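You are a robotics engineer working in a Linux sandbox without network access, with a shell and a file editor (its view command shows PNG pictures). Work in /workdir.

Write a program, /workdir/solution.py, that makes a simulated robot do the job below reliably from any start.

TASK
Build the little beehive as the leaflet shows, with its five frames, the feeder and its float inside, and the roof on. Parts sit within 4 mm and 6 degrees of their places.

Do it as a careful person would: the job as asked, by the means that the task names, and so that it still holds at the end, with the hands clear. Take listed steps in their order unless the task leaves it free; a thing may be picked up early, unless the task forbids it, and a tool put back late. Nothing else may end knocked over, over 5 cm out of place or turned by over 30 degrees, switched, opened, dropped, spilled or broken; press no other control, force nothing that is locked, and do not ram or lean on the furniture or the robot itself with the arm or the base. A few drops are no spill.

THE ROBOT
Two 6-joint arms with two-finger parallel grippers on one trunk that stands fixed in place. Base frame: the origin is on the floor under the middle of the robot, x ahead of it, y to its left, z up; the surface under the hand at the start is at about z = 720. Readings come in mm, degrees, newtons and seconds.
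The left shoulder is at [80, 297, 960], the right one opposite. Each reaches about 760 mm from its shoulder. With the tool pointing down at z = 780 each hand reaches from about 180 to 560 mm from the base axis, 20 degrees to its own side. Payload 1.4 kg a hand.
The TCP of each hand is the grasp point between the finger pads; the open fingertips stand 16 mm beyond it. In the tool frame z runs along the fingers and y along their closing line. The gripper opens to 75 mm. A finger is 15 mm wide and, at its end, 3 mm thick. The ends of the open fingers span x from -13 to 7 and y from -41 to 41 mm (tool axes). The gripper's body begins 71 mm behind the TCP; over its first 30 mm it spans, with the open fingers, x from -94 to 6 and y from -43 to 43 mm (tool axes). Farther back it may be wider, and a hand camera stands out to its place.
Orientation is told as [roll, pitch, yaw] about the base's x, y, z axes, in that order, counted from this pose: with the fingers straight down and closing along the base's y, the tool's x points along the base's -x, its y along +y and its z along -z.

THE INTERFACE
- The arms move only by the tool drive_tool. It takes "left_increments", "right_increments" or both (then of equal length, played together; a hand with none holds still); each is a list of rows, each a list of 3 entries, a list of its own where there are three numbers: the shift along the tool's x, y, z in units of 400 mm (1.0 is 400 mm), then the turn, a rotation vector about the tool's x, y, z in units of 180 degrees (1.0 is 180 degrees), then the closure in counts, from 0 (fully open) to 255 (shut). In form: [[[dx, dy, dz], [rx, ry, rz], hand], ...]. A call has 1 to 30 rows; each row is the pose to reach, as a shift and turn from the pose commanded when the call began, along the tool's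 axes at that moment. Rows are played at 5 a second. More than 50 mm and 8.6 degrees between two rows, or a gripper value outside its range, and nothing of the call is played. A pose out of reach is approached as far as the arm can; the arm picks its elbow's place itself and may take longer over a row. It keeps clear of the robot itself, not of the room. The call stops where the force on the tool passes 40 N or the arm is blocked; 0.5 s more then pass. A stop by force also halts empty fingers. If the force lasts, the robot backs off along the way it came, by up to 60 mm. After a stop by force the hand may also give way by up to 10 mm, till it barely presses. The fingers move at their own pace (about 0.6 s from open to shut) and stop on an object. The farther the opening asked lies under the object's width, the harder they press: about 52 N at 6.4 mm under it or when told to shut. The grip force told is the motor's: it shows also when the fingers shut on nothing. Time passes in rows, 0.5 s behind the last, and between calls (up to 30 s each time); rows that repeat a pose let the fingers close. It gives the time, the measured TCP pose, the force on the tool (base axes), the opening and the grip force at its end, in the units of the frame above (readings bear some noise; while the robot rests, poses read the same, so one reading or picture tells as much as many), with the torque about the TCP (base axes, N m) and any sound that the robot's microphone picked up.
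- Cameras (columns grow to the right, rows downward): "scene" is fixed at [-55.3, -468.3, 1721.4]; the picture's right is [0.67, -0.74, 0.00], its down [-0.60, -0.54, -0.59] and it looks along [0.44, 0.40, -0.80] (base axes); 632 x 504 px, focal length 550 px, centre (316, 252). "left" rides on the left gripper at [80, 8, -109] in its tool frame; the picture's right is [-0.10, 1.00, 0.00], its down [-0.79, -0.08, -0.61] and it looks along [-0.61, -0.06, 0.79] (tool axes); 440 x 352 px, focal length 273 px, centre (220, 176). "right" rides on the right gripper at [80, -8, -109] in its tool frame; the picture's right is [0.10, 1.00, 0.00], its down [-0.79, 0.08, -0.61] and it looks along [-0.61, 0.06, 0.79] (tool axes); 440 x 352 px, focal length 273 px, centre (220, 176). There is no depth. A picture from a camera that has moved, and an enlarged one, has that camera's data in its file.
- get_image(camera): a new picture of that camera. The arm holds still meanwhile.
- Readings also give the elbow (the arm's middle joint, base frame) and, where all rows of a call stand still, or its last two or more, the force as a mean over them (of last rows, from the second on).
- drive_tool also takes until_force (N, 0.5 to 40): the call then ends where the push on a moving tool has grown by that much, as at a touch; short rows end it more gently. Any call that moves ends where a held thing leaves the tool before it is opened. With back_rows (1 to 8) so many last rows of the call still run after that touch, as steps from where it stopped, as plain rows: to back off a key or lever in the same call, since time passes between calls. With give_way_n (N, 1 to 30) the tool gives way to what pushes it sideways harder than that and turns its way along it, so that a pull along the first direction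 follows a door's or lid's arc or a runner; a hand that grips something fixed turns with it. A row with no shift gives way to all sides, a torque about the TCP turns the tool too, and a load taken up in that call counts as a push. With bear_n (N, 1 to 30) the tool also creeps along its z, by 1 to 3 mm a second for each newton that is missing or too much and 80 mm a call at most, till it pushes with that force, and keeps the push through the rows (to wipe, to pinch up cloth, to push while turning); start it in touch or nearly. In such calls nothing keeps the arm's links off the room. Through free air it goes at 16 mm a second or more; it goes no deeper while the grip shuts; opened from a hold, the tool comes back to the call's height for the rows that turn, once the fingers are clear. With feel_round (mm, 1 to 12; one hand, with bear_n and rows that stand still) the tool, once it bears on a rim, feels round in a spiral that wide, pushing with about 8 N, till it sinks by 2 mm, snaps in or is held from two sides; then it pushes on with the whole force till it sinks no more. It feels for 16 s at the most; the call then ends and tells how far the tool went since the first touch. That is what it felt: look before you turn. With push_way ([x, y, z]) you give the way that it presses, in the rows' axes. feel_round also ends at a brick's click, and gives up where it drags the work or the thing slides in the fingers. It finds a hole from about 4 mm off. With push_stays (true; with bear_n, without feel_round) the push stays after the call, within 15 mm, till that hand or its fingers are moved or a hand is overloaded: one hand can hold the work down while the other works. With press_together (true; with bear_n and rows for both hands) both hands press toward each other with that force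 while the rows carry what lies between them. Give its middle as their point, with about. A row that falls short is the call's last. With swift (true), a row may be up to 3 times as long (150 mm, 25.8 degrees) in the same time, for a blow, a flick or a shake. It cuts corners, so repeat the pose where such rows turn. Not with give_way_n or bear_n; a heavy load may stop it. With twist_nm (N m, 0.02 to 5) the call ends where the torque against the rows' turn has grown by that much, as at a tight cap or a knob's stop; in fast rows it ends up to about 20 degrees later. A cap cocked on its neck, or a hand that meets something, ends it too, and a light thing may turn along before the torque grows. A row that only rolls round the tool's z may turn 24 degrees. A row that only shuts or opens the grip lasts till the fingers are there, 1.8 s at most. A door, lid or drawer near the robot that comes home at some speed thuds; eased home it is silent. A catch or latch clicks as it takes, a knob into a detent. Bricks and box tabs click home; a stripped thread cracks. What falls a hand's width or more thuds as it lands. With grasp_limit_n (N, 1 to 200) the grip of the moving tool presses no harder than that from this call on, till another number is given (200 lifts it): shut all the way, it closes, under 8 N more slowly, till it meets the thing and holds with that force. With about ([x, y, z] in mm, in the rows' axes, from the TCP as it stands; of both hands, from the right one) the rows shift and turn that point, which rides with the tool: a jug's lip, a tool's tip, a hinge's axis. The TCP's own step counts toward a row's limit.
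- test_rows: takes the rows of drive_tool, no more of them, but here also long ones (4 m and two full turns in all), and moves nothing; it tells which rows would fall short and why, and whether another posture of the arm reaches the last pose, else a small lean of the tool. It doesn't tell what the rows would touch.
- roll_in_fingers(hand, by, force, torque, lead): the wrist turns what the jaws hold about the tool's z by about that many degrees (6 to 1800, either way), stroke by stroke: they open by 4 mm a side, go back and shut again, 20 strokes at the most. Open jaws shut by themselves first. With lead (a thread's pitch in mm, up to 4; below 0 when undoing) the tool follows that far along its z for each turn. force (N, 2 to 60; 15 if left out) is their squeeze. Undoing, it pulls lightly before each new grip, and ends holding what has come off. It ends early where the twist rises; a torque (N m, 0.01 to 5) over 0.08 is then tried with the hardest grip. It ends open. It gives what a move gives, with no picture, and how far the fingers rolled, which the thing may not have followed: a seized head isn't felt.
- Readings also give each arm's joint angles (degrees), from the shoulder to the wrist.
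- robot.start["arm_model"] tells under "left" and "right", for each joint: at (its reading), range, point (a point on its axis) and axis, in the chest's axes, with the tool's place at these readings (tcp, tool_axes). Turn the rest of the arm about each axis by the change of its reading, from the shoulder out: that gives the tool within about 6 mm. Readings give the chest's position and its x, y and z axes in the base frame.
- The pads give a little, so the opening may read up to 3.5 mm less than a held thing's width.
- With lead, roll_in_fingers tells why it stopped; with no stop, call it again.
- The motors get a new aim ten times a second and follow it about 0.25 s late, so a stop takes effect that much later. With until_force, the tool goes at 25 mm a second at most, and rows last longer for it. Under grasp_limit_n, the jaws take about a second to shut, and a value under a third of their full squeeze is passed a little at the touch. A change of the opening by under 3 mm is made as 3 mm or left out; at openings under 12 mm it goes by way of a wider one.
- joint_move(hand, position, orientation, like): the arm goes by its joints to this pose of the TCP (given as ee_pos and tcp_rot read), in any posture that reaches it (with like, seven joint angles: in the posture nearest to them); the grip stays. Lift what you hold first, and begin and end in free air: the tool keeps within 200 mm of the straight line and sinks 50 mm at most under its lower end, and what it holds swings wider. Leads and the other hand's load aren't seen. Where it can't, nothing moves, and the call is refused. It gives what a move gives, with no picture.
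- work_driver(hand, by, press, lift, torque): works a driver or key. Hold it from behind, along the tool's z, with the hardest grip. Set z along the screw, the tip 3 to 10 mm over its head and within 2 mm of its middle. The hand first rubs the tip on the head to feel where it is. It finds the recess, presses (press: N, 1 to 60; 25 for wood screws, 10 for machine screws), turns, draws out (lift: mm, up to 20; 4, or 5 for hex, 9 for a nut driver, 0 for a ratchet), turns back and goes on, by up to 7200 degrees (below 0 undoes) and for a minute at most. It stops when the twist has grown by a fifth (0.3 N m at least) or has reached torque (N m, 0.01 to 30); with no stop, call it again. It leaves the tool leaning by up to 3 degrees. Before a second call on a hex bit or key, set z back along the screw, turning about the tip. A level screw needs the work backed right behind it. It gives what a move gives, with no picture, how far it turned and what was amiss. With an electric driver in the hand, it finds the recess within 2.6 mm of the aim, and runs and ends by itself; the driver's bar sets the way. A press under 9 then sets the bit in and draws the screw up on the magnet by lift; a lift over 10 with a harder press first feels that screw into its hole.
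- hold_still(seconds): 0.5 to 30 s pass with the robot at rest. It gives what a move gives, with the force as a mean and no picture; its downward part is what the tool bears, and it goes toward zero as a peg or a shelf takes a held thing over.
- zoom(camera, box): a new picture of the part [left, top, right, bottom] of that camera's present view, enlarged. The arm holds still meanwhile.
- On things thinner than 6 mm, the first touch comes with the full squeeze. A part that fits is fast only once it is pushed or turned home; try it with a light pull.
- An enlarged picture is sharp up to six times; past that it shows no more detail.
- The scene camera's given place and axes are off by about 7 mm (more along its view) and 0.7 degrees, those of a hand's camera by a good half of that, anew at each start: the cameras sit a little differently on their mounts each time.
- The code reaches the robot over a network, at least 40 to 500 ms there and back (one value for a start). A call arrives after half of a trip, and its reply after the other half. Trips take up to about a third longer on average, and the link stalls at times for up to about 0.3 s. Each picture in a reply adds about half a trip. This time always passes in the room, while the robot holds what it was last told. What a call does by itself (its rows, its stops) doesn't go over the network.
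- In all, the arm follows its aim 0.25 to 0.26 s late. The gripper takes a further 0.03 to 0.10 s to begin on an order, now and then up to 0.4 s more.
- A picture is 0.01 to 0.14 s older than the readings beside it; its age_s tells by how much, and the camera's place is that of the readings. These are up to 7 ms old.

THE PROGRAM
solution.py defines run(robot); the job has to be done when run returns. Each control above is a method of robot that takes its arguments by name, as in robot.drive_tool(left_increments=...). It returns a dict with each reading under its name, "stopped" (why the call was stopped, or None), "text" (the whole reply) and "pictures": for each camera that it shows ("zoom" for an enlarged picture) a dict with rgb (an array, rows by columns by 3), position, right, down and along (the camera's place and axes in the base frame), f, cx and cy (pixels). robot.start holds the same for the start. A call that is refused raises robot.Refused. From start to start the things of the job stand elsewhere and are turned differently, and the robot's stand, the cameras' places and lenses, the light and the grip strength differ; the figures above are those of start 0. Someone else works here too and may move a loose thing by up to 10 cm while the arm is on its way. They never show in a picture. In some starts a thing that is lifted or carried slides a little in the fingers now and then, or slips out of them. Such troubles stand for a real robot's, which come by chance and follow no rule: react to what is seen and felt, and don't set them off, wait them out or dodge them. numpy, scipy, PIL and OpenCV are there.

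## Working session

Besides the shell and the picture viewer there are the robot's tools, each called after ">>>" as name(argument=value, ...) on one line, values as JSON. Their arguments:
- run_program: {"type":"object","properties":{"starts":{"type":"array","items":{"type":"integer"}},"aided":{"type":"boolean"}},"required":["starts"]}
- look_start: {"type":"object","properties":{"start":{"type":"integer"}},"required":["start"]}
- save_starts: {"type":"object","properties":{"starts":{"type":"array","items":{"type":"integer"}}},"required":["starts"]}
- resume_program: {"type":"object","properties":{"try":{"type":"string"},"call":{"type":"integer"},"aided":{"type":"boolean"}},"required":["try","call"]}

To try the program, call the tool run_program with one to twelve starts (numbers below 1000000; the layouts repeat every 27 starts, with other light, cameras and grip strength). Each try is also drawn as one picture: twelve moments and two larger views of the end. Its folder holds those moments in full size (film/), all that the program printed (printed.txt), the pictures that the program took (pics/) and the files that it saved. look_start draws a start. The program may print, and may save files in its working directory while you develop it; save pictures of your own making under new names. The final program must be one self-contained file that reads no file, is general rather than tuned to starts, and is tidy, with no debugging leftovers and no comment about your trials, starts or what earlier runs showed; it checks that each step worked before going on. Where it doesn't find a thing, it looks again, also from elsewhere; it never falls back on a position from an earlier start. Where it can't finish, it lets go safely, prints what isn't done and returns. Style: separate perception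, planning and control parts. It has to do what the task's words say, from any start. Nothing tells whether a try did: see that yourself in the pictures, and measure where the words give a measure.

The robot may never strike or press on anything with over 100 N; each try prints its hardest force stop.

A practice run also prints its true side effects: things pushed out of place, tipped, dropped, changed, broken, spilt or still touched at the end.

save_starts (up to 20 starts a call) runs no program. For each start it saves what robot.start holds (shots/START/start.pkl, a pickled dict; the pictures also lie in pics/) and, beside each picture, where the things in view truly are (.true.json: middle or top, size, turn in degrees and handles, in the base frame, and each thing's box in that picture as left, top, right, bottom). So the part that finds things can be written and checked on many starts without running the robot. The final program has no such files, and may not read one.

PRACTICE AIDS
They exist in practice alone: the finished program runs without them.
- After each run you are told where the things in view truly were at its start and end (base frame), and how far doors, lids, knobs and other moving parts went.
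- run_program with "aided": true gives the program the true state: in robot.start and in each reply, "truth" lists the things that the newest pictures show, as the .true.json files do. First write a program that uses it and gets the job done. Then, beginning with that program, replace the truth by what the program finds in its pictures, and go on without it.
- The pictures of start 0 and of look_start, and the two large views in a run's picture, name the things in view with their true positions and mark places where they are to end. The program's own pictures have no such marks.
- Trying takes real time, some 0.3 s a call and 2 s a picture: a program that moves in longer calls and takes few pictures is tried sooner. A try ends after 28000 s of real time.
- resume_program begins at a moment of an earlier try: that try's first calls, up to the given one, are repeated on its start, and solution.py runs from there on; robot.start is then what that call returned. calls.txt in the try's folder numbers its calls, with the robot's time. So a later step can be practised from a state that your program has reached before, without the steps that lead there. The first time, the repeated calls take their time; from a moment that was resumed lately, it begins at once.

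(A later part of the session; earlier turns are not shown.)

```bash
cd /workdir; cat dev/fake.py; cat dev/fs.py; cat dev/fs3.py; cat par.sh dev/par.sh 2>/dev/null
```

```text
"fake.py 'seeds': whole job on a kinematic robot with perfect sight; seeds <14 are real layouts, others mixed at random"
from lab import *
import m5_search,m9_hand
LAY={0:(475,370,(484,187,179),(434,-365,111),(557,755,158),(309,352,83),(348,-11,87),(317,80)),
1:(525,220,(493,47,-81),(501,-523,0),(494,624,47),(337,242,118),(354,-188,128),(379,-272)),
2:(475,370,(422,183,97),(467,-373,83),(513,765,152),(291,600,76),(291,-266,68),(279,21)),
3:(425,320,(405,141,170),(469,-437,159),(574,742,25),(230,274,112),(276,-260,18),(224,-64)),
4:(425,320,(440,144,-95),(507,-397,149),(474,719,162),(240,375,27),(282,-68,34),(243,-163)),
5:(375,170,(312,15,-86),(446,-585,10),(442,559,63),(193,360,149),(247,-288,90),(489,-77)),
7:(475,170,(466,-29,178),(459,-542,93),(500,566,128),(296,374,107),(285,4,83),(375,-320)),
8:(375,220,(419,46,-100),(261,-518,100),(373,632,35),(186,230,114),(215,-296,151),(189,-32)),
10:(525,220,(539,45,-83),(533,-466,173),(456,598,8),(321,324,87),(335,-220,65),(343,103)),
11:(475,270,(470,98,-95),(393,-457,67),(458,654,38),(276,157,50),(378,-124,101),(311,-133)),
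12:(425,320,(377,170,-18),(428,-424,152),(415,719,64),(255,539,88),(319,-147,-1),(294,-18)),
13:(375,320,(372,140,-88),(400,-424,116),(331,718,96),(205,145,99),(262,-97,132),(232,-186))}
MORE={18:(475,320,(398,175,0),(505,-421,60),(502,695,168),(550,560,4),(301,-84,58),(330,-20))}
def lay_out(b,seed):
    if seed==1018: LAY[18]=MORE[18];r=lay_out(b,18);del LAY[18];return r
    rng=np.random.default_rng(seed);K=list(LAY)
    X,Y=LAY[seed][:2] if seed in LAY else (rng.choice([375,375,425,475,525]),rng.choice([170,220,270,320,370]))
    put=lambda n,*p:b.put(b.things[n],None,on_table(*p),spread(.1,.1))
    put('runner rack',X,Y);put('wall rack',X,Y+83.1);put('frame rack',X+30,Y-342.3)
    for j,n in enumerate(LOOSE):
        for _ in range(999):
            if seed in LAY: put(n,*LAY[seed][2+j]);break
            L=LAY[rng.choice(K)];p=L[2+j];b.things[n].lost=True;O=bystanders(b,None);s=(6,6) if n=='floor' else (10,40)
            put(n,p[0]-L[0]+X+rng.normal()*s[0],p[1]-L[1]+Y+rng.normal()*s[1],p[2]+rng.normal()*3+180*rng.integers(2) if n=='floor' else rng.uniform(0,180))
            P=moved(b.things[n].pose,SKIN[b.things[n].shape])[:,:2]
            if min(ground_distance(P,o).min() for o in O)>(3 if n=='floor' else 20) and b.things[n].middle[0]>max(182,X-206) and P[:,0].min()>X-245 and (n=='floor' or min(np.linalg.norm(b.things[n].middle[:2]-SHOULDER[k][:2]) for k in SIDES)<685): break
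    return X,Y
class FakeFit:
    pictures=[None]
    def denies(s,t): return False
    def shows(s,t): return True
    def seen(s,t): return .9,99
class Fake:
    class Refused(Exception): pass
    def __init__(s,start): s.start=start;s.n=0;s.cmd={k:tool_reading(start,k) for k in SIDES};s.open={k:75. for k in SIDES};s.truth=[];s.hits={}
    def drive_tool(s,**a):
        s.n+=1;side='left' if 'left_increments' in a else 'right';rows=a[side+'_increments'];c0=last=s.cmd[side];b=s.B.belief;arm=b.arms[side];h=s.B.hands[side];old=arm.reading
        assert 1<=len(rows)<=30
        for r in rows:
            T=c0@step(np.r_[np.array(r[0])*400,np.array(r[1])*np.pi]);d,an=gap(last,T);assert d<50 and an<8.6,(d,an);last=T
            if d>1:
                arm.reading=T;arm.refresh();sp=h.space();sl=slack(joint_angles(side,T))
                if sl<-.5: s.hit('limit',sl)
                if clearance(moved(T,sp.bare_hand),TRUNK,5)<0: s.hit('body',clearance(moved(T,sp.bare_hand),TRUNK,5))
                if clearance(sp.points(arm.pose),sp.other_arm,50)<47: s.hit('ARM',clearance(sp.points(arm.pose),sp.other_arm,50)-47)
                if h.load is not None and h.load.corners[:,2].min()<TABLE+3 and room_to_ends(b,h.load.corners)<5: s.hit('END',room_to_ends(b,h.load.corners))
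                if not(h.closure==255 and h.load is None):
                    v=sp.room(arm.pose,1) if h.load is None else min(clearance(sp.points(arm.pose),sp.fixed[1:],1)+(0 if d>15 else 30),clearance(sp.points(arm.pose),sp.other_arm,1))
                    if v<-2.5: s.hit(blame(b,sp,arm.pose),v)
        s.cmd[side]=arm.reading=last;arm.refresh();want=75*(1-rows[-1][2]/255)
        if h.load is not None and want<1: want=s.open[side]
        elif want<1:
            K=b.known();w=s.open[side]/2;sh=[(t.shape,t.pose) for t in K];P=[[moved(arm.pose,(x,g*w,z)) for x in(-5,0,5) for z in(2,8,12,15)] for g in(-1,1)]
            want=max(0,2*w-sum(min(cast(sh,p,-g*arm.pose[None,:3,1])[0][0] for p in Q) for g,Q in zip((-1,1),P))-.8)
            if want>2 and s.plan_w: want=s.plan_w-.8
        arm.reading=old;arm.refresh();s.open[side]=want
        R=(last@inv(DOWN))[:3,:3];rpy=np.array([np.arctan2(R[2,1],R[2,2]),-np.arcsin(R[2,0]),np.arctan2(R[1,0],R[0,0])])/DEG
        return {side+'_ee_pos':last[:3,3],side+'_tcp_rot':rpy,side+'_grip_width':want,side+'_force':[0,0,0],'stopped':None,'text':''}
    def hit(s,k,v):
        if k=='backdrop/load' and s.step in('roof','crown board') and v>-25: return
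        if s.step.startswith('runner') and 'wall/hand' in k and v>-3.6: return
        key=(k,s.step,*[f.name for f in traceback.extract_stack() if 'src' in f.filename][-5:-2]);s.hits[key]=min(s.hits.get(key,0),round(float(v)))
def choose(s,p,t,g): s.belief.put(t,*g[0]);return True,True
Eyes.take=lambda *a,**k:None;Eyes.explain=lambda *a,**k:FakeFit();Eyes.choose=choose
_grasp=Handler.grasp
def grasp(s,hand,thing,tool,grips): hand.robot.plan_w=grips.width;_grasp(s,hand,thing,tool,grips);hand.robot.plan_w=0
Handler.grasp=grasp
def setup(seed):
    LIVE[0]=False;st=list(LAY)[seed%len(LAY)] if seed not in LAY else seed
    r=ROBOT[0]=Fake(pickle.load(open(f'/workdir/shots/{st}/start.pkl','rb')));B=r.B=Builder(r);r.plan_w=0;r.step=''
    fs=sorted(glob.glob('/workdir/runs/02[34]_start%d/cp*.pkl'%st),key=lambda f:int(f.split('cp')[-1][:-4]));old=pickle.load(open(fs[1],'rb'))[1].belief
    for k in SIDES:
        a=B.belief.arms[k];a.errors=old.arms[k].errors;a.base.local=old.arms[k].base.local;r.cmd[k]=a.reading=B.hands[k].command=a.command_for(PARKED[k]);a.refresh()
    return B,r,lay_out(B.belief,seed)
def job(seed,verbose=False):
    B,r,XY=setup(seed);out=[];t0=time.time();b=B.belief
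    def lg(*a):
        if verbose and a[0] not in('reach','align','pushed','down','in hand','placed'): log(*a)
        if a[0] in('PRINT','aside') or a[0]=='site' and a[1]>1: out.append('%s[%s]'%(r.step[:7],' '.join(str(x.round().astype(int)) if isinstance(x,np.ndarray) else str(x) for x in a[a[0]=='PRINT':] if x is not None and not isinstance(x,list))))
    builtins.log=lg;mc_build.print=mb_handle.print=lambda *a:lg('PRINT',*a);ok='ok'
    for s in STEPS:
        r.step=s.name
        try: B.do(s)
        except Trouble as e: wire(B,None);pickle.dump(B,open(f'/tmp/fail{seed}.pkl','wb'));ok='FAIL %s %s'%(s.name,np.r_[b.things[s.name].pose[:2,3],yaw_of(b.things[s.name].pose)].round());break
    out=[o for k,o in enumerate(out) if o not in out[:k]]
    print(seed,ok,'%d,%d'%XY,'%.0fs'%(time.time()-t0),r.n,*(out if ok!='ok' or verbose or r.hits or 'all' in sys.argv else [o for o in out if 'site' not in o and 'aside ' not in o]),r.hits or '',flush=True)
    return B
if __name__=='__main__':
    for seed in eval(sys.argv[1]): job(seed,'v' in sys.argv)
"prototype: search for a fallen part"
from lab import *
from types import SimpleNamespace

def posed(poses, points):
    return points @ poses[:, :3, :3].transpose(0, 2, 1) + poses[:, None, :3, 3]

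class Aspects:
    """What shows of a shape from each of many sides: samples of its faces with their area, and of its edges with their length."""
    def __init__(self, shape, chance):
        rise, bearing = np.linspace(-1, 1, 300), 2.4 * np.arange(300)
        self.ways = np.c_[np.sqrt(1 - rise ** 2)[:, None] * np.c_[np.cos(bearing), np.sin(bearing)], rise]
        radius = np.linalg.norm(shape.corners[0] - shape.middle)
        aloft, rows = [(shape, shift(0, 0, 5000))], []
        for way in self.ways:
            eye = shape.middle + 600 * way
            rays = chance.uniform(-radius, radius, (3000, 2)) @ linalg.null_space(way[None]).T - 600 * way
            depth, owner, material, _ = cast(aloft, eye + 5000 * UP, rays)
            hits = np.nonzero(owner == 0)[0]
            shown = np.nonzero(cast(aloft, eye + 5000 * UP, shape.points - eye)[0] > 0.998)[0]
            faces, edges = np.resize(hits, 64), shown[np.linspace(0, len(shown) - 1, 64).astype(int)]
            rows.append((eye + depth[faces, None] * rays[faces], material[faces], len(hits) / 3000 * 4 * radius ** 2,
                         shape.points[edges], shape.along[edges], np.linalg.norm(np.cross(shape.along[shown], way), axis=1).sum() * SAMPLE_STEP))
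        self.faces, self.material, self.area, self.edges, self.along, self.length = (np.array(column) for column in zip(*rows))

PAR=dict(e1=.08,e2=.15,base=.4,lam=12.,known=.6)
class Clues:
    """What a picture shows beyond what the known things explain: colours, and edges of each direction."""
    BLURS = (9, 4, 1.5)
    def __init__(self, picture, known, shape, near):
        self.eye, self.focal, self.centre, self.size = picture.camera.pose, picture.focal, picture.centre, picture.size
        pixels = picture.pixels(1)
        depth, owner, material, side = (v.reshape(pixels.shape[:2]) for v in picture.cast(known, pixels.reshape(-1, 2)))
        colours, scale = picture.colours(pixels), picture.focal / picture.project(near)[1]
        nearby = np.ones((1 + 2 * round(2 * scale),) * 2)
        explained = np.max([likeness(colours, m) * cv2.dilate((material == m).astype(np.uint8), nearby) for m in np.unique(material)], axis=0)
        self.depth = depth
        hue = [np.log((likeness(colours, m) + PAR['e1']) / (explained + PAR['e2'])) for m in range(len(MATERIALS))]
        hue = np.float32(hue)
        drawn = cv2.GaussianBlur(np.float32(COLOUR[material, side] + 0.3 * (owner % 3)[..., None]), (0, 0), 0.7)
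        seen, foreseen = self._edges(colours * [1.5, 1.5, 1]), self._edges(drawn)
        lines = np.array([a * (1 - PAR['known'] * cv2.dilate(b, nearby)) for a, b in zip(seen, foreseen)])
        self.hue, self.lines = {}, {}
        for blur in self.BLURS:
            self.hue[blur] = np.array([cv2.GaussianBlur(h, (0, 0), 0.5 * blur * scale) for h in hue])
            wide = np.ones((1 + 2 * round(0.5 * blur * scale),) * 2)
            soft = np.array([cv2.GaussianBlur(cv2.dilate(l, wide), (0, 0), 0.6 * blur * scale) for l in lines])
            self.lines[blur] = soft - PAR['base']
        self.raw=hue,lines
    @staticmethod
    def _edges(colours):
        down, right = np.gradient(np.float32(colours), axis=(0, 1))
        slopes = np.array([np.linalg.norm(np.cos(a) * down - np.sin(a) * right, axis=2) for a in np.arange(8) * np.pi / 8])
        return np.float32(np.clip((slopes - 2 * np.roll(slopes, 4, axis=0)) / 0.05, 0, 1))
    def _pixels(self, points):
        uv = self.centre + self.focal * points[..., :2] / np.maximum(points[..., 2:], 1)
        u, v = np.moveaxis(np.clip(uv, 0, self.size - 1).astype(int), -1, 0)
        return uv, u, v, ((uv > 0) & (uv < self.size)).all(-1) & (points[..., 2] < self.depth[v, u] + 5)
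    def support(self, aspects, middle, poses, blur, every):
        poses = inv(self.eye) @ poses
        k = (np.einsum("nij,ni->nj", poses[:, :3, :3], -posed(poses, middle[None])[:, 0]) @ aspects.ways.T).argmax(1)
        _, u, v, shown = self._pixels(posed(poses, aspects.faces[k, ::every]))
        score = aspects.area[k] * (self.hue[blur][aspects.material[k, ::every], v, u] * shown).mean(1)
        uv, u, v, shown = self._pixels(posed(poses, aspects.edges[k, ::every]))
        du, dv = np.moveaxis(self._pixels(posed(poses, (aspects.edges + aspects.along)[k, ::every]))[0] - uv, -1, 0)
        return score + PAR['lam'] * aspects.length[k] * (self.lines[blur][np.round(np.arctan2(dv, du) * 8 / np.pi).astype(int) % 8, v, u] * shown).mean(1)

class Tumble:
    def __init__(self, belief, thing, held):
        self.shape, self.held, self.chance = thing.shape, held, np.random.default_rng(0)
        self.aspects, self.near = Aspects(thing.shape, self.chance), moved(held, thing.shape.middle)
        self.rim = thing.shape.points[::len(thing.shape.points) // 80]
        grid = np.stack(np.meshgrid(*[np.arange(-400, 400, 2.0)] * 2, [-1e6], indexing="ij"), -1).reshape(-1, 3) / 1e6
        things = [other for other in belief.known() if other.shape is not PLATFORM]
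        depth, owner, _, _ = cast([(other.shape, other.pose) for other in things], self.near + 1e6 * UP, grid)
        top = np.maximum(self.near[2] + 1e6 - depth, TABLE)
        slotted = np.array([other.name in RACKS for other in things] + [False])[owner]
        self.lowest = cv2.erode(np.where(slotted, TABLE + RACK_SEAT, top).reshape(400, 400), np.ones((3, 3)))
        self.highest = cv2.dilate(top.reshape(400, 400), np.ones((3, 3)))
    def _rested(self, poses):
        points = posed(poses, self.rim)
        i, j = np.moveaxis(np.clip((points - self.near)[..., :2] / 2 + 200.5, 0, 399).astype(int), -1, 0)
        poses[:, 2, 3] += np.clip(0, *((ground[i, j] - points[..., 2]).max(1) for ground in (self.lowest, self.highest)))
        return poses
    def _seeds(self, count):
        uniform, normal = (functools.partial(draw, size=count) for draw in (self.chance.uniform, self.chance.normal))
        flat, wild = uniform() < 0.3, uniform() < 0.15
        roll = np.where(flat, 90 * np.sign(normal()), np.where(wild, uniform(-180, 180), normal(0, 45)))
        poses = turn("z", yaw_of(self.held) + normal(0, 20 + 70 * (flat | wild))) @ turn("y", ~flat * normal(0, 8 + 50 * wild)) @ turn("x", roll)
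        poses[:, :3, 3] = self.near - poses[:, :3, :3] @ self.shape.middle + np.c_[normal(0, 55), normal(0, 55), normal(100, 200)]
        return self._rested(poses)
    def _shaken(self, poses, size):
        count = len(poses)
        amounts = size * self.chance.normal(size=(6, count)) * (self.chance.uniform(size=(6, count)) < 0.5)
        pivots = posed(poses, (self.shape.middle + self.chance.uniform(-0.5, 0.5, (count, 1, 3)) * np.ptp(self.shape.bounds, axis=0)))[:, 0]
        change = turn("z", amounts[3]) @ turn("y", amounts[4]) @ turn("x", amounts[5])
        change[:, :3, 3] = pivots - (change[:, :3, :3] @ pivots[..., None])[..., 0] + amounts[:3].T
        return self._rested(change @ poses)
    def score(self,clues,poses,blur,every=1):
        return sum(clue.support(self.aspects, self.shape.middle, poses, blur, every) for clue in clues)
    def _distinct(self, poses, scores, count, apart):
        poses, chosen = poses[np.argsort(-scores)], []
        marks = posed(poses, self.shape.corners[[0, 3, 5]]).reshape(len(poses), -1)
        while len(poses) and len(chosen) < count:
            chosen.append(poses[0])
            others = np.abs(marks - marks[0]).max(1) > apart
            poses, marks = poses[others], marks[others]
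        return np.array(chosen)
    def _climb(self, clues, poses, blur, rounds, tries):
        for _ in range(rounds):
            trials = np.stack([poses] + [self._shaken(poses, blur * self.chance.uniform(0.2, 1.5)) for _ in range(tries)])
            scores = self.score(clues,trials.reshape(-1, 4, 4), blur,1+(len(poses)>1000)).reshape(tries + 1, -1)
            poses, scores = trials[scores.argmax(0), np.arange(len(poses))], scores.max(0)
        return poses, scores
    def search(self, clues):
        poses = np.concatenate([self._seeds(10000) for _ in range(6)])
        scores = np.concatenate([self.score(clues,part,9,2) for part in np.split(poses,12)])
        found = self._climb(clues, poses[np.argsort(-scores)[:2000]], 9, 8, 2)
        found = self._climb(clues, self._distinct(*found, 300, 12), 9, 12, 6)
        found = self._climb(clues, self._distinct(*found, 120, 10), 4, 20, 10)
        flips = shift(*self.shape.middle) @ (turn("z", [0, 180])[:, None] @ turn("y", [0, 90, 180, 270])).reshape(-1, 4, 4) @ shift(*-self.shape.middle)
        found = self._climb(clues, self._rested((self._distinct(*found, 12, 15)[:, None] @ flips).reshape(-1, 4, 4)), 4, 30, 10)
        poses, scores = self._climb(clues, self._distinct(*found, 25, 4), 1.5, 50, 20)
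        order=np.argsort(-scores)
        return poses[order], scores[order]

FIX={'301.2':(456,-40,775),'302.2':(443,-280,797),'304.1':(457,388,770),'304.2':(505,-190,775),'306.1':(486,622,733),'308.2':(505,-170,775)}
def scene(key):
    s,k=key.split('.');name,side,held,views,truth=pickle.load(open(f'/workdir/runs/057_start{s}/fall{k}.pkl','rb'))
    V=[pickle.loads(v) for v in views]
    for B,P in V:
        for t in B.belief.things.values(): t.shape=PLATFORM if t.name=='platform' else SHAPES[KIND.get(t.name,t.name)]
    true=FIX.get(key) or (truth and truth[0]['centre']) or None
    return name,held,V,true,truth
def draw(P,eye,shape,pose,sc=1):
    im=np.ascontiguousarray(P.rgb).copy()
    pts=moved(pose,shape.points);pts=pts[cast([(shape,pose)],eye[:3,3],pts-eye[:3,3])[0]>.997][::2]
    for u,v in P.project(pts)[0]: cv2.circle(im,(int(u),int(v)),0,(255,0,255),-1)
    c=P.project(moved(pose,shape.middle))[0];r=int(100*P.focal/P.project(moved(pose,shape.middle))[1])
    return cv2.resize(cv2.getRectSubPix(im,(2*r,2*r),tuple(map(float,c))),(200,200))
if __name__=='__main__':
    LIVE[0]=False
    keys=sys.argv[2:] or [f.split('start')[1][:3]+'.'+f[-5] for f in sorted(glob.glob('/workdir/runs/057_*/fall*.pkl'))][int(sys.argv[1])::2]
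    for key in keys:
        t0=time.time();name,held,V,true,truth=scene(key)
        if not V: continue
        B=V[-1][0];thing=B.things[name];T=Tumble(B.belief,thing,held);near=np.r_[T.near[:2],TABLE+40]
        pics=[(b,P[0]) for b,P in V]+[min(((b,P[1]) for b,P in V),key=lambda x:(x[1].cast(x[0].belief.robot_shapes(),x[1].pixels(10).reshape(-1,2))[1]>=0).mean())]
        clues=[Clues(p,[(t.shape,t.pose) for t in b.belief.known()]+b.belief.robot_shapes()+surroundings(b.belief)[1:],thing.shape,near) for b,p in pics]
        t1=time.time();poses,scores=T.search(clues);m=posed(poses,thing.shape.middle[None])[:,0]
        print(key,name,len(V),'score %.0f'%scores[0],'agree',(np.linalg.norm(m-m[0],axis=1)<5).sum(),m[0].round(),'tilt %.0f'%(np.arccos(poses[0,2,2])/DEG),'true',true,truth and truth[0]['tilt'],'err %.1f'%np.linalg.norm(m[0]-true) if true else '','t %.0f+%.0f'%(t1-t0,time.time()-t1),flush=True)
        im=np.hstack([draw(p,c.eye,thing.shape,poses[0]) for (b,p),c in zip(pics,clues)]+[np.zeros((200,200,3),np.uint8)]*(4-len(pics)))[...,::-1].copy();cv2.putText(im,key+' '+name,(3,14),0,.5,(0,0,255),2)
        cv2.imwrite(f'/workdir/v/fs_{key}.png',im);pickle.dump(poses[0],open(f'/workdir/v/fs_{key}.pkl','wb'))
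from fs import *
LIVE[0]=False
class Still:
    def __init__(s,cam): s.pose,s.name=cam.pose,cam.name
    def jacobian(s,n): return np.zeros((6,n))
for key in '301.2 302.2 304.2 305.2 306.2 307.2 308.2 300.1 304.1 308.1'.split():
    name,held,V,true,truth=scene(key)
    for b,P in V:
        for p in P: p.robot=b.belief.robot_shapes();p.camera=Still(p.camera)
    pics=[P[0] for b,P in V]+[min((P[1] for b,P in V),key=lambda p:(p.cast(p.robot,p.pixels(10).reshape(-1,2))[1]>=0).mean())]
    B=V[-1][0];thing=B.things[name];g=pickle.load(open(f'/workdir/v/fs_{key}.pkl','rb'));before=B.belief.snapshot()
    for sd in (3,6):
        B.belief.restore(before);B.belief.put(thing,None,g,spread(1,1.5));mates=[t for t in B.belief.known() if t.parent is B.homes[thing][0]]
        for m in mates: B.belief.loosen(m,spread((0,.5,1),(sd,0,0)))
        f=Fit(B.belief,pics)
        print(key,sd,'%.2f'%f.seen([thing])[0],' '.join('%s %.0f (%.2f)'%(m.name,tw(m.local)[3],f.seen([m])[0]) for m in mates))
export OMP_NUM_THREADS=1 OPENBLAS_NUM_THREADS=1
timeout 550 python3 $1 "list($2)[::2]" > /tmp/a.txt 2>&1 &
timeout 550 python3 $1 "list($2)[1::2]" > /tmp/b.txt 2>&1; wait; cat /tmp/a.txt /tmp/b.txt
```

```bash
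cd /workdir; cat src/m6_plan.py; cat src/m7_steps.py
```

```text
from m5b_fallen import *

# ======================================================================================
# Planning 1: ways and viewpoints that are within reach and clear of everything
# ======================================================================================


def surface_points(shape, spacing):
    points, (shape, T) = [], shape.boxed(np.eye(4))
    for low, high in zip(shape.low, shape.high):
        grid = np.array(list(itertools.product(*(np.linspace(a, b, int(np.ceil((b - a) / spacing)) + 1) for a, b in zip(low, high)))))
        points.append(grid[((grid == low) | (grid == high)).any(1)])
    return moved(T, np.concatenate(points))


FINGER_POINTS = {sign: surface_points(shape, 12) for sign, shape in FINGERS.items()}
PALM_POINTS = surface_points(PALM, 18)
LINK_POINTS = {k: surface_points(LINKS[k], 30) for k in (2, 3)}
SKIN = {shape: surface_points(shape, 9) for shape in SHAPES.values()}


def hand_points(opening):
    return np.concatenate([PALM_POINTS] + [FINGER_POINTS[sign] + [0, sign * opening / 2, 0] for sign in (-1, 1)])


def clearance(points, shapes, most=40.0):
    """Least distance of the points from the shapes, up to most."""
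    low, high = points.min(0), points.max(0)
    for shape, T in shapes:
        corners = moved(T, shape.corners)
        reach = max(most, 0)
        if (corners.min(0) < high + reach).all() and (corners.max(0) > low - reach).all():
            local = (points - T[:3, 3]) @ T[:3, :3]
            near = local[((local > shape.bounds[0] - reach) & (local < shape.bounds[1] + reach)).all(1)]
            if len(near):
                most = min(most, shape.distance(near).min())
    return most


def joint_way(side, start, goal):
    """Tool poses on the straight way in joint space, without the start."""
    a, b = joint_angles(side, start), joint_angles(side, goal)
    count = int(np.ceil(max(np.abs(b - a).max() / 4, gap(start, goal)[0] / 25, 1)))
    return [tool_at(side, a + (b - a) * k / count) for k in range(1, count)] + [goal]


def highest(arm, tool, height):
    """The tool raised straight up to this height, as far as the arm reaches."""
    rises = np.arange(10, height - tool[2, 3] + 10, 10)
    return lifted(tool, max(itertools.takewhile(lambda rise: arm.slack(lifted(tool, rise)) > 2, rises), default=0))


def tucked(side, pan, roll=0.0):
    """The hand high and near the shoulder."""
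    return tool_at(side, [pan, -5, 80, 75, 0, roll])


PARKED = {"left": tucked("left", 70), "right": tucked("right", -70)}
TABLE_TOP = (Shape([((-500, 1500), (-1500, 1500), (0, TABLE), "table")], []), np.eye(4))
UNSEEN = Shape([((-500, 1500), (-1500, 1500), (0, TABLE + 150), "table"), ((520, 1500), (-1500, 1500), (0, TABLE + 320), "table")], [])


def surroundings(belief):
    """The fixed things that the belief doesn't hold; the leaflet can't stand where a small part lies."""
    rack = belief.things["runner rack"]
    if rack.lost:
        return TRUNK[1:] + [(UNSEEN, np.eye(4))]
    small = [thing for thing in belief.known() if thing.name in SMALL and thing.parent is None]
    behind = max([0] + [thing.corners[:, 0].max() + 10 - rack.pose[0, 3] - BACKDROP.low[0, 0] for thing in small])
    return TRUNK[1:] + [(BACKDROP, rack.pose @ shift(behind))]


class Space:
    """What one arm, with its opening and a load in a grasp, has to keep clear of."""

    ARM_GAP = 42.0  # the robot lets its arms come no nearer to each other than about this

    def __init__(self, belief, side, opening, load=None, grasp=None, ignore=()):
        self.side, self.arm = side, belief.arms[side]
        carried = [] if load is None else belief.family(load)
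        self.fixed = [TABLE_TOP] + surroundings(belief)
        self.fixed += [(thing.shape, thing.pose) for thing in belief.known() if thing not in carried and thing not in ignore]
        self.other_arm = [part for arm in belief.arms.values() if arm is not self.arm for part in arm.shapes()]
        self.bare_hand = hand_points(opening)
        self.hand = np.concatenate([self.bare_hand] + [moved(inv(load.pose @ grasp) @ thing.pose, SKIN[thing.shape]) for thing in carried])

    def points(self, tool):
        links = link_poses(shift(*SHOULDER[self.side]), joint_angles(self.side, tool))
        return np.concatenate([moved(tool, self.hand)] + [moved(links[k], local) for k, local in LINK_POINTS.items()])

    def room(self, tool, most=40.0):
        points = self.points(tool)
        room = min(clearance(points, self.fixed, most), clearance(points, self.other_arm, most + self.ARM_GAP) - self.ARM_GAP)
        if clearance(points[:len(self.hand)], TRUNK) < 40:  # the robot guards its trunk by where it reads its hand to be
            room = min(room, clearance(moved(self.arm.command_for(tool), self.bare_hand), TRUNK, most + 4) - 4)
        return room

    def alone(self):
        """The same space, once the other arm has made way."""
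        self.other_arm = []
        return self

    def _is_clear(self, way, margin):
        """Whether the way keeps a margin, which may be small only straight above its two ends."""
        along = np.r_[0, np.cumsum([np.linalg.norm((b - a)[:2, 3]) + 2 * gap(a, b)[1] for a, b in zip(way, way[1:])])]
        needed = np.minimum(self.room(way[0], 5) + 0.15 * along, self.room(way[-1], 5) + 0.15 * (along[-1] - along))
        order = np.argsort(np.abs(along - along[-1] / 2))
        return all(self.room(way[k], margin + 1) > min(needed[k] - 1.5, margin) for k in order)

    def _tucked_near(self, tool):
        pan, *_, roll = joint_angles(self.side, tool)
        return tucked(self.side, max(pan, -55) if self.side == "left" else min(pan, 55), roll)

    def _detours(self, start, goal, persistent):
        """Poses to pass through, and the margin to keep: the plainest first, and in the end some at random."""
        for height, tucks in ((0, 0), (900, 0), (940, 0), (990, 0), (990, 1), (990, 2), (990, 3), (0, 1), (0, 3)):
            up, down = highest(self.arm, start, height), highest(self.arm, goal, height)
            yield [up] + [self._tucked_near(T) for bit, T in ((1, up), (2, down)) if tucks & bit] + [down], 16
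        up, down = highest(self.arm, start, 990), highest(self.arm, goal, 990)
        ends = joint_angles(self.side, np.array([up, down]))
        for pan, rest in ((1, 0), (0, 1), (0.5, 0), (0.5, 1), (1, 0.4)):
            yield [up, tool_at(self.side, ends[0] + (ends[1] - ends[0]) * np.r_[pan, [rest] * 5]), down], 16
        chance = np.random.default_rng(0)
        for _ in range(150 * persistent):
            up, down = (highest(self.arm, T, T[2, 3] + chance.uniform(0, 150)) for T in (start, goal))
            ends = joint_angles(self.side, np.array([up, down]))
            via = chance.dirichlet((1, 1)) @ ends + chance.normal((0, -10, -5, 0, 0, 0), 18)
            yield [up, tool_at(self.side, np.clip(via, JOINT_LOW + 8, JOINT_HIGH - 8)), down], 9

    def route(self, start, goal, persistent=False):
        """Tool poses from the start to the goal, or None."""
        for stops, margin in self._detours(start, goal, persistent):
            way = [start] + between(start, stops[0], 20, 5)
            way += [T for a, b in zip(stops, stops[1:]) for T in joint_way(self.side, a, b)] + between(stops[-1], goal, 20, 5)
            if (slack(joint_angles(self.side, np.array(stops[1:-1]).reshape(-1, 4, 4))) > 0).all() and self._is_clear(way, margin):
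                return way[1:]
        return None


def viewpoints(belief, side, target, distance, elevation, bearing=None):
    """Tool poses from which the hand camera sees the target past the fingers, the best suited first."""
    arm = belief.arms[side]
    toward = target - SHOULDER[side]
    yaw, lean, tilt, far = (g.ravel() for g in np.meshgrid(np.arctan2(toward[1], toward[0]) / DEG + np.arange(-105, 106, 15),
                                                           np.arange(-40, 61, 10), np.arange(-45, 46, 15), distance * np.array([0.8, 1, 1.2, 1.45])))
    tools = turn("z", yaw) @ turn("x", tilt) @ turn("y", -lean) @ DOWN
    rays = (tools @ arm.mount)[:, :3, :3] @ (np.array([0, -0.3, 1]) / np.hypot(0.3, 1))
    cameras = target - rays * far[:, None]
    tools[:, :3, 3] = cameras - (tools @ arm.mount)[:, :3, 3]
    room = arm.slack(tools)
    cost = np.abs(np.arcsin(-rays[:, 2]) / DEG - elevation) + 40 * np.abs(np.log(far / distance)) + 0.05 * np.abs(tilt) - 0.3 * np.minimum(room, 20)
    if bearing is not None:
        cost += 0.5 * np.abs((np.arctan2(rays[:, 1], rays[:, 0]) / DEG - bearing + 180) % 360 - 180)
    in_sight = cast(TRUNK, target, -rays)[1] < 0
    # With the wrist close above the shoulder, the readings tell too little about the arm's posture.
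    unfolded = np.linalg.norm((tools @ [-HAND_OFFSET, 0, -HAND, 1])[:, :2] - SHOULDER[side][:2], axis=1) > 70
    good = (room > 6) & in_sight & unfolded & (tools[:, 2, 3] > TABLE + 190)
    return tools[good][np.argsort(cost[good])]


def arm_shapes(side, tool, opening):
    """What an arm takes up at this tool pose."""
    links = link_poses(shift(*SHOULDER[side]), joint_angles(side, tool))
    return hand_shapes(tool, opening) + [(shape, links[k]) for k, shape in LINKS.items()]


def room_for(side, way, thing, grasp):
    """What an arm and its load take up along a way."""
    return [part for tool in way for part in arm_shapes(side, tool, 40) + [(thing.shape, tool @ inv(grasp))]]


class Stage:
    """A part in a hand at the poses where it matters most, as the other hand's camera would see it."""

    IN_FINGERS = spread((3, 0.3, 3), (0.3, 4, 0.3))

    def __init__(self, belief, side, thing, grasp, poses, opening):
        still = [(other.shape, other.pose) for other in belief.known() if thing not in other.line] + TRUNK
        self.shape, self.grasp, self.poses = thing.shape, grasp, poses
        self.scenes = [still + [(thing.shape, pose)] + arm_shapes(side, pose @ grasp, opening) for pose in poses]
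        self.middle = np.mean([moved(pose, thing.shape.middle) for pose in poses], axis=0)

    def vagueness(self, eye):
        """How unsure (mm) the part's corners stay when it is seen from this point."""
        every = max(1, len(self.shape.points) // 150)
        points, along = self.shape.points[::every], self.shape.along[::every]
        corners = np.concatenate([adjoint(shift(*-corner) @ self.grasp)[:3] for corner in self.shape.corners])
        total = 0.0
        for pose, shapes in zip(self.poses, self.scenes):
            rays = moved(pose, points) - eye
            across = np.cross(rays @ pose[:3, :3], along) / np.linalg.norm(rays, axis=1)[:, None]
            rows = np.c_[across, np.cross(points, across)][cast(shapes, eye, rays)[0] > 0.996] @ adjoint(self.grasp)
            cov = np.linalg.inv(np.diag(self.IN_FINGERS ** -2.0) + 0.3 * every * rows.T @ rows)
            total += np.sqrt(((corners @ cov) * corners).sum(1).max())
        return total / len(self.poses)
from m6_plan import *

# ======================================================================================
# Planning 2: the leaflet's steps, and which hand takes a part how
# ======================================================================================


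class Grips:
    """Ways to hold a thing, as tool poses in its axes, each with a cost in degrees of slack.

    With a skew the open hand comes in rolled and turned by that much, and the thing yields as the fingers shut.
    With slant the hand comes and leaves along its fingers, else from straight above.
    A spot marks the middle of the fingertips; with shallow, their lowest corner. Room is what the open hand must leave around it.
    """

    def __init__(self, width, opening, spots, offsets=(0,), yaws=(0, 180), leans=(-20, -10, 0, 8, 16, 24, 32, 40),
                 rolls=(0,), turns=(0,), slant=False, shallow=False, room=1.2):
        self.width, self.opening, self.shut, self.slant, self.room = width, opening, width - 1.4, slant, room
        self.held, self.open, self.costs = [], [], []
        for spot, offset, yaw, lean, roll, twist in itertools.product(spots, offsets, yaws, leans, rolls, turns):
            place = spot @ shift(offset, 0, shallow * 6.5 * abs(np.sin(lean * DEG))) @ turn("z", yaw)
            tool = turn("y", -lean) @ DOWN @ shift(0, 0, -16)
            self.held.append(place @ tool)
            self.open.append(place @ turn("z", twist) @ turn("x", roll) @ tool)
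            self.costs.append(0.06 * abs(offset) + 0.05 * abs(lean) + 0.4 * abs(roll) + 0.2 * abs(twist))
        self.held, self.open, self.costs = np.array(self.held), np.array(self.open), np.array(self.costs)

    def back(self, tool, distance):
        return tool @ shift(0, 0, -distance) if self.slant else lifted(tool, distance)


class Step:
    """A part, its place in the hive's axes, and its way in.

    The part comes down from stroke above its entry, where it is let go. Rims are the heights above the entry
    at which it meets a narrow opening, each with how exactly it must stand there; guides are the parts that make up
    that opening, and leeway (along the hive's x and y) is how much of their offset the part can make up for.
    Loose marks the hive's axes along which the guides can creep. A part that ends farther from its place than within is set in again.
    """

    def __init__(self, name, grips, place, stroke, rims, guides=(), leeway=(0, 0), entry=None, spins=(0, 180), within=3.3, loose=(0, 0, 0)):
        self.name, self.grips, self.place, self.stroke, self.rims = name, grips, place, stroke, rims
        self.guides, self.leeway, self.loose = guides, np.array(leeway), np.array(loose)
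        self.entry, self.spins, self.within = place if entry is None else entry, turn("z", spins), within

    def fitting(self):
        """For each spin and grip: whether the hand has room in the hive as built so far."""
        built = [(SHAPES["floor"], np.eye(4))] + [(SHAPES[KIND[step.name]], step.place) for step in STEPS[:STEPS.index(self)]]
        hand = hand_points(self.grips.shut)
        return np.array([[clearance(moved(self.entry @ spin @ tool, hand), built, 2) > -0.8 for tool in self.grips.held] for spin in self.spins])


def leaflet():
    across, back = turn("z", 90), turn("z", 180)
    end_wall = Grips(10, 28, [shift(0, 0, 95)], (0, -20, 20))
    long_wall = Grips(10, 28, [shift(0, 0, 96)], (0, -25, 25, -50, 50))
    steps = [Step(f"end wall {k + 1}", end_wall, shift(x, 0, FLOOR_TOP) @ across, 125, [(WALL_HEIGHT, 1)])
             for k, x in enumerate((END_WALL_X, -END_WALL_X))]
    steps += [Step("back wall", long_wall, shift(0, LONG_WALL_Y, FLOOR_TOP), 125, [(WALL_HEIGHT, 1)], spins=[0], within=2.0),
              Step("front wall", long_wall, shift(0, -LONG_WALL_Y, FLOOR_TOP) @ back, 125, [(WALL_HEIGHT, 1)], spins=[0], within=2.0)]
    # There is no room for a finger between block and wall, so the block goes in leaning and rights itself.
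    steps += [Step("entrance block", Grips(12, 32, [shift(0, 0, 21)], (0, -15, 15), leans=range(-32, 33, 8)), shift(0, -88.4, FLOOR_TOP),
                   25, [(6, 0.6)], entry=shift(0, -87.2, 26.8) @ turn("x", 26))]
    # A finger has hardly room between runner and wall, so the runner is let go just above its seat.
    runner, drop = Grips(3.8, 20, [shift(0, 0, 24)], (0, -30, 30), leans=(-16, -8, 0, 8, 16, 24, 32)), 2.5
    for k, (wall, y) in enumerate((("back wall", LONG_WALL_Y - SLOT_Y), ("front wall", SLOT_Y - LONG_WALL_Y))):
        place = shift(0, y, FLOOR_TOP + SLOT_BOTTOM)
        steps += [Step(f"runner {k + 1}", runner, place, 45, [(LEDGE_TOP - SLOT_BOTTOM - drop, 1)], [wall], (0.3, 0), lifted(place, drop))]
    hung = FLOOR_TOP + SLOT_BOTTOM + NOTCH_BOTTOM - LUG_BOTTOM
    hanging = {"stroke": 114, "rims": [(FLOOR_TOP + LEDGE_TOP - hung, 2), (10, 1)],
               "guides": ["runner 1", "runner 2"], "leeway": (0.3, 0), "loose": (1, 0, 0)}
    frame = Grips(14, 26, [shift(0, 0, 83)], (0, -15, 15))
    steps += [Step(f"frame {k + 1}", frame, shift(30 * k - 75, 0, hung) @ across, **hanging) for k in range(5)]
    steps += [Step("feeder", Grips(22, 34, [shift(0, 0, 80)], (0, -15, 15)), shift(75, 0, hung) @ across, **hanging)]
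    # The fingers don't fit into the feeder, so the float is let go with its foot just inside the mouth.
    stick = Grips(12, 32, [shift(0, 0, 6.5)], (0, -20, 20), leans=range(-32, 33, 8), shallow=True)
    steps += [Step("float", stick, shift(75, 0, hung + 4.6) @ across, 28, [], ["feeder"], (0.5, 2), shift(75, 0, hung + 90.6) @ across)]
    battens = [shift(x, 0, 16) @ across for x in (-50, 50)]
    steps += [Step("crown board", Grips(13.6, 34, battens, (0, -20, 20, -40, 40)), shift(0, 0, POST_TOP - 5), 20, [(5, 1)], within=2.2),
              Step("cork", Grips(34, 50, [shift(0, 0, 15.5)], yaws=range(0, 360, 30), leans=range(-24, 33, 8)), shift(0, 0, POST_TOP - 4.2),
                   40, [(10, 1)], ["crown board"], spins=range(0, 360, 90), within=2.8, loose=(1, 1, 0)),
              Step("roof", Grips(18, 38, [shift(0, 0, 54)]), shift(0, 0, 112.5), 52, [(23, 1.5)], ["crown board"])]
    return steps


STEPS = leaflet()
STEP = {step.name: step for step in STEPS}
ORDER = STEPS[:-3] + STEPS[7:]  # what hangs in the hive is checked again before the crown board covers it
HOVER, LEAST_SLACK = 40.0, 2.0
SWAY = 45.0  # the hand needs room this far along a leaning part's axis, at the same height, to push the part upright

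# Where the shut fingertips stand beside a runner's teeth, and the gap that they leave to them.
BESIDE_RUNNER, RUNNER_GAP = Grips(0, 0, [shift(0, y, 24) for y in (-10, 10)], (0, -30, 30), leans=range(-16, 33, 8)), 4.0


def tight_grips(z, offsets):
    """Grips for a thin part that stands close to something: the fingers open little, and at the last their backs graze it."""
    return [Grips(12, 20, [shift(0, 0, z)], offsets, leans=range(-30, 41, 10), rolls=(0, -6, 6, -12, 12, -18, 18),
                  slant=True, shallow=True, room=room) for room in (1.5, 0, -1.5)]


# Grips that need only bring a part to a better spot on the bench, the roomiest first.
ROUGH_GRIPS = {
    "entrance block": [Grips(12, 38, [shift(0, 0, 16)], (0, -28, 28), leans=range(-30, 31, 15),
                             rolls=(0, -12, 12, -24, 24), turns=(0, -25, 25), slant=True), *tight_grips(22, (0, -14, 14, -28, 28))],
    "float": [Grips(12, 34, [shift(0, 0, 6.5)], (0, -20, 20, -38, 38), leans=range(-30, 31, 15),
                    rolls=(0, -10, 10, -18, 18), turns=(0, -25, 25), slant=True), *tight_grips(5, (0, -20, 20, -38, 38))],
    "cork": [Grips(34, 48, [shift(0, 0, 14)], yaws=range(0, 360, 15), leans=range(-32, 41, 8), rolls=(0, -10, 10), slant=True)],
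    "crown board": [Grips(13.6, 30, [shift(x, 0, z) @ turn("z", 90) for x in (-50, 50) for z in (17, 21)], (0, -45, 45), leans=(0, 20, 35),
                          rolls=(0, -13, 13, -26, 26), turns=(0, -15, 15))],
    "roof": [Grips(18, 38, [shift(0, 0, z) for z in (55, 59)], leans=(0, 20, 35), rolls=(0, -10, 10, -20, 20), turns=(0, -15, 15))],
}


def turning_grips(width, x, z, roll, yaws=(0, 180), turns=(0, -25, 25)):
    """Grips near the edge of a toppled part that stays on top; the hand leans one way to take it, the other way to set it down."""
    return Grips(width, width + 22, [shift(x, 0, z)], yaws=yaws, leans=range(-55, 56, 5), rolls=(0, -roll, roll), turns=turns,
                 slant=True, shallow=True)


TURNING_GRIPS = {
    SHAPES["cork leaning"]: turning_grips(34, 0, 12.5, 12),
    SHAPES["cork on its side"]: turning_grips(34, 3.5, 11, 12),
    SHAPES["cork upside down"]: turning_grips(24, 0, 15, 8, range(0, 360, 30), [0]),
    SHAPES["entrance block on end"]: turning_grips(12, 2, 58, 12),
    SHAPES["entrance block upside down"]: turning_grips(12, 22, 13, 20),
    SHAPES["entrance block on its side"]: turning_grips(30, 24, 4.5, 6),
}


def slack_over(arm, tools, rise):
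    """The slack that an arm has both at these tool poses and so far above them."""
    return np.minimum(arm.slack(tools), arm.slack(lifted(tools, rise)))


def slack_at(arm, entries, grasps, stroke, up=UP):
    """The slack that an arm has both at a part's entry and at the start of its stroke, which runs along this axis of the part."""
    return np.minimum(arm.slack(entries @ grasps), arm.slack(entries @ shift(*stroke * up) @ grasps))


def ease(slack):
    """How easy a move is; slack beyond a dozen degrees adds little."""
    return np.minimum(slack, 12 + 0.2 * (slack - 12))


def grasps_at_hand(belief, thing, grips, gone=()):
    """For each hand that reaches the thing as it lies: which of the grips it can take, their slack and their cost."""
    for side, arm in belief.arms.items():
        tools = thing.pose @ grips.open
        slack = np.minimum(arm.slack(tools), arm.slack(grips.back(tools, HOVER)))
        cramped = thing.parent is not None and arm.slack(lifted(tools, thing.shape.bounds[1, 2] + 15)) < LEAST_SLACK
        space = Space(belief, side, grips.opening, ignore=gone).alone()
        ranked = [k for k in np.argsort(grips.costs - ease(slack)) if slack[k] > LEAST_SLACK]
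        clear = (k for k in ranked if all(space.room(grips.back(tools[k], distance), 3) > grips.room for distance in (0, HOVER, HOVER / 2)))
        free = list(itertools.islice(clear, 200))
        if free:
            yield side, np.array(free), slack[free], (grips.costs + 2.0 * cramped)[free]


def rough_grips(belief, thing, gone=()):
    """Those sets of a part's rough grips of which a hand can take any."""
    return (grips for grips in ROUGH_GRIPS[thing.name] if any(grasps_at_hand(belief, thing, grips, gone)))


class Transfer:
    """A hand, its grip of a part, how it steps aside in lifting, which target it goes to, and the tool's way there."""

    def __init__(self, side, grips, grip, sidestep=np.eye(4), target=0, way=()):
        self.side, self.grips, self.grip, self.sidestep, self.target, self.way = side, grips, grip, sidestep, target, way
        self.open, self.held = grips.open[grip], grips.held[grip]


def repeats(failed, side, tool):
    """The cost of a grip for being like those of the failed transfers."""
    return sum(6.0 * (plan.side == side and gap(plan.open, tool)[1] < 13) for plan in failed)


def sidestep_for(belief, thing):
    """The least shift that takes a part, raised a little, out from under the platform."""
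    skin = moved(lifted(thing.pose, 10), SKIN[thing.shape])
    others = [(other.shape, other.pose) for other in belief.known() if other is not thing]
    for far, bearing in itertools.product((0, 20, 40, 60, 85), (0, 45, -45, 90, -90)):
        offset = far * np.array([np.cos(bearing * DEG), np.sin(bearing * DEG), 0])
        if clearance(skin + offset + [0, 0, 90], TRUNK, 12) > 10 and (not far or clearance(skin + offset, others, 8) > 6):
            return shift(*offset)
    return np.eye(4)


def way_off(tool):
    """How the opened fingers are drawn off a part."""
    back = tool @ shift(0, 0, -10)
    return back, lifted(back, HOVER - 10)


def has_room(belief, side, thing, grips, goal, sway):
    """Whether the hand fits where it lets a part go, if only just in the hive, and can leave."""
    tight = Space(belief, side, grips.shut, ignore=belief.family(thing)).alone()
    wide = Space(belief, side, grips.opening, ignore=belief.family(thing) + belief.family(belief.things["floor"])).alone()
    return all(tight.room(tool, 3) > -1.3 and all(wide.room(T, 6) > 4 for T in (lifted(tool, 5), *way_off(tool)))
               for tool in [goal] + [shift(*sway) @ goal] * bool(np.abs(sway).max() > 5))


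def plan_transfer(belief, thing, grips, targets, target_costs, stroke, failed, suits=lambda target: True, up=UP):
    """The easiest way to bring a thing down onto one of these poses (base frame) that suits, unlike the failed ways; or None."""
    options = []
    for side, free, slack, costs in grasps_at_hand(belief, thing, grips):
        costs = costs + [repeats(failed, side, tool) for tool in grips.open[free]]
        both = np.minimum(slack, slack_at(belief.arms[side], targets[:, None], grips.held[free], stroke, up))
        merit = np.where(both > LEAST_SLACK, ease(both) - costs - target_costs[:, None], -np.inf)
        options += [(merit[target, k], side, free[k], target) for target in range(len(targets))
                    for k in np.argsort(-merit[target])[:max(3, 200 // len(targets))] if merit[target, k] > -np.inf]
    sidestep = sidestep_for(belief, thing)
    for _, side, grip, target in sorted(options, key=lambda option: -option[0])[:500]:
        start, goal = thing.pose @ grips.open[grip], targets[target] @ grips.held[grip]
        raised, hover = sidestep @ grips.back(start, HOVER), targets[target] @ shift(*stroke * up) @ grips.held[grip]
        sway = SWAY * targets[target, :2, :3] @ up
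        if belief.arms[side].slack(raised) > 0 and has_room(belief, side, thing, grips, goal, sway) and suits(target):
            way = Space(belief, side, grips.width, thing, grips.held[grip]).alone().route(raised, hover)
            if way is not None:
                return Transfer(side, grips, grip, sidestep, target, [start, raised] + way + [goal])
    return None
```

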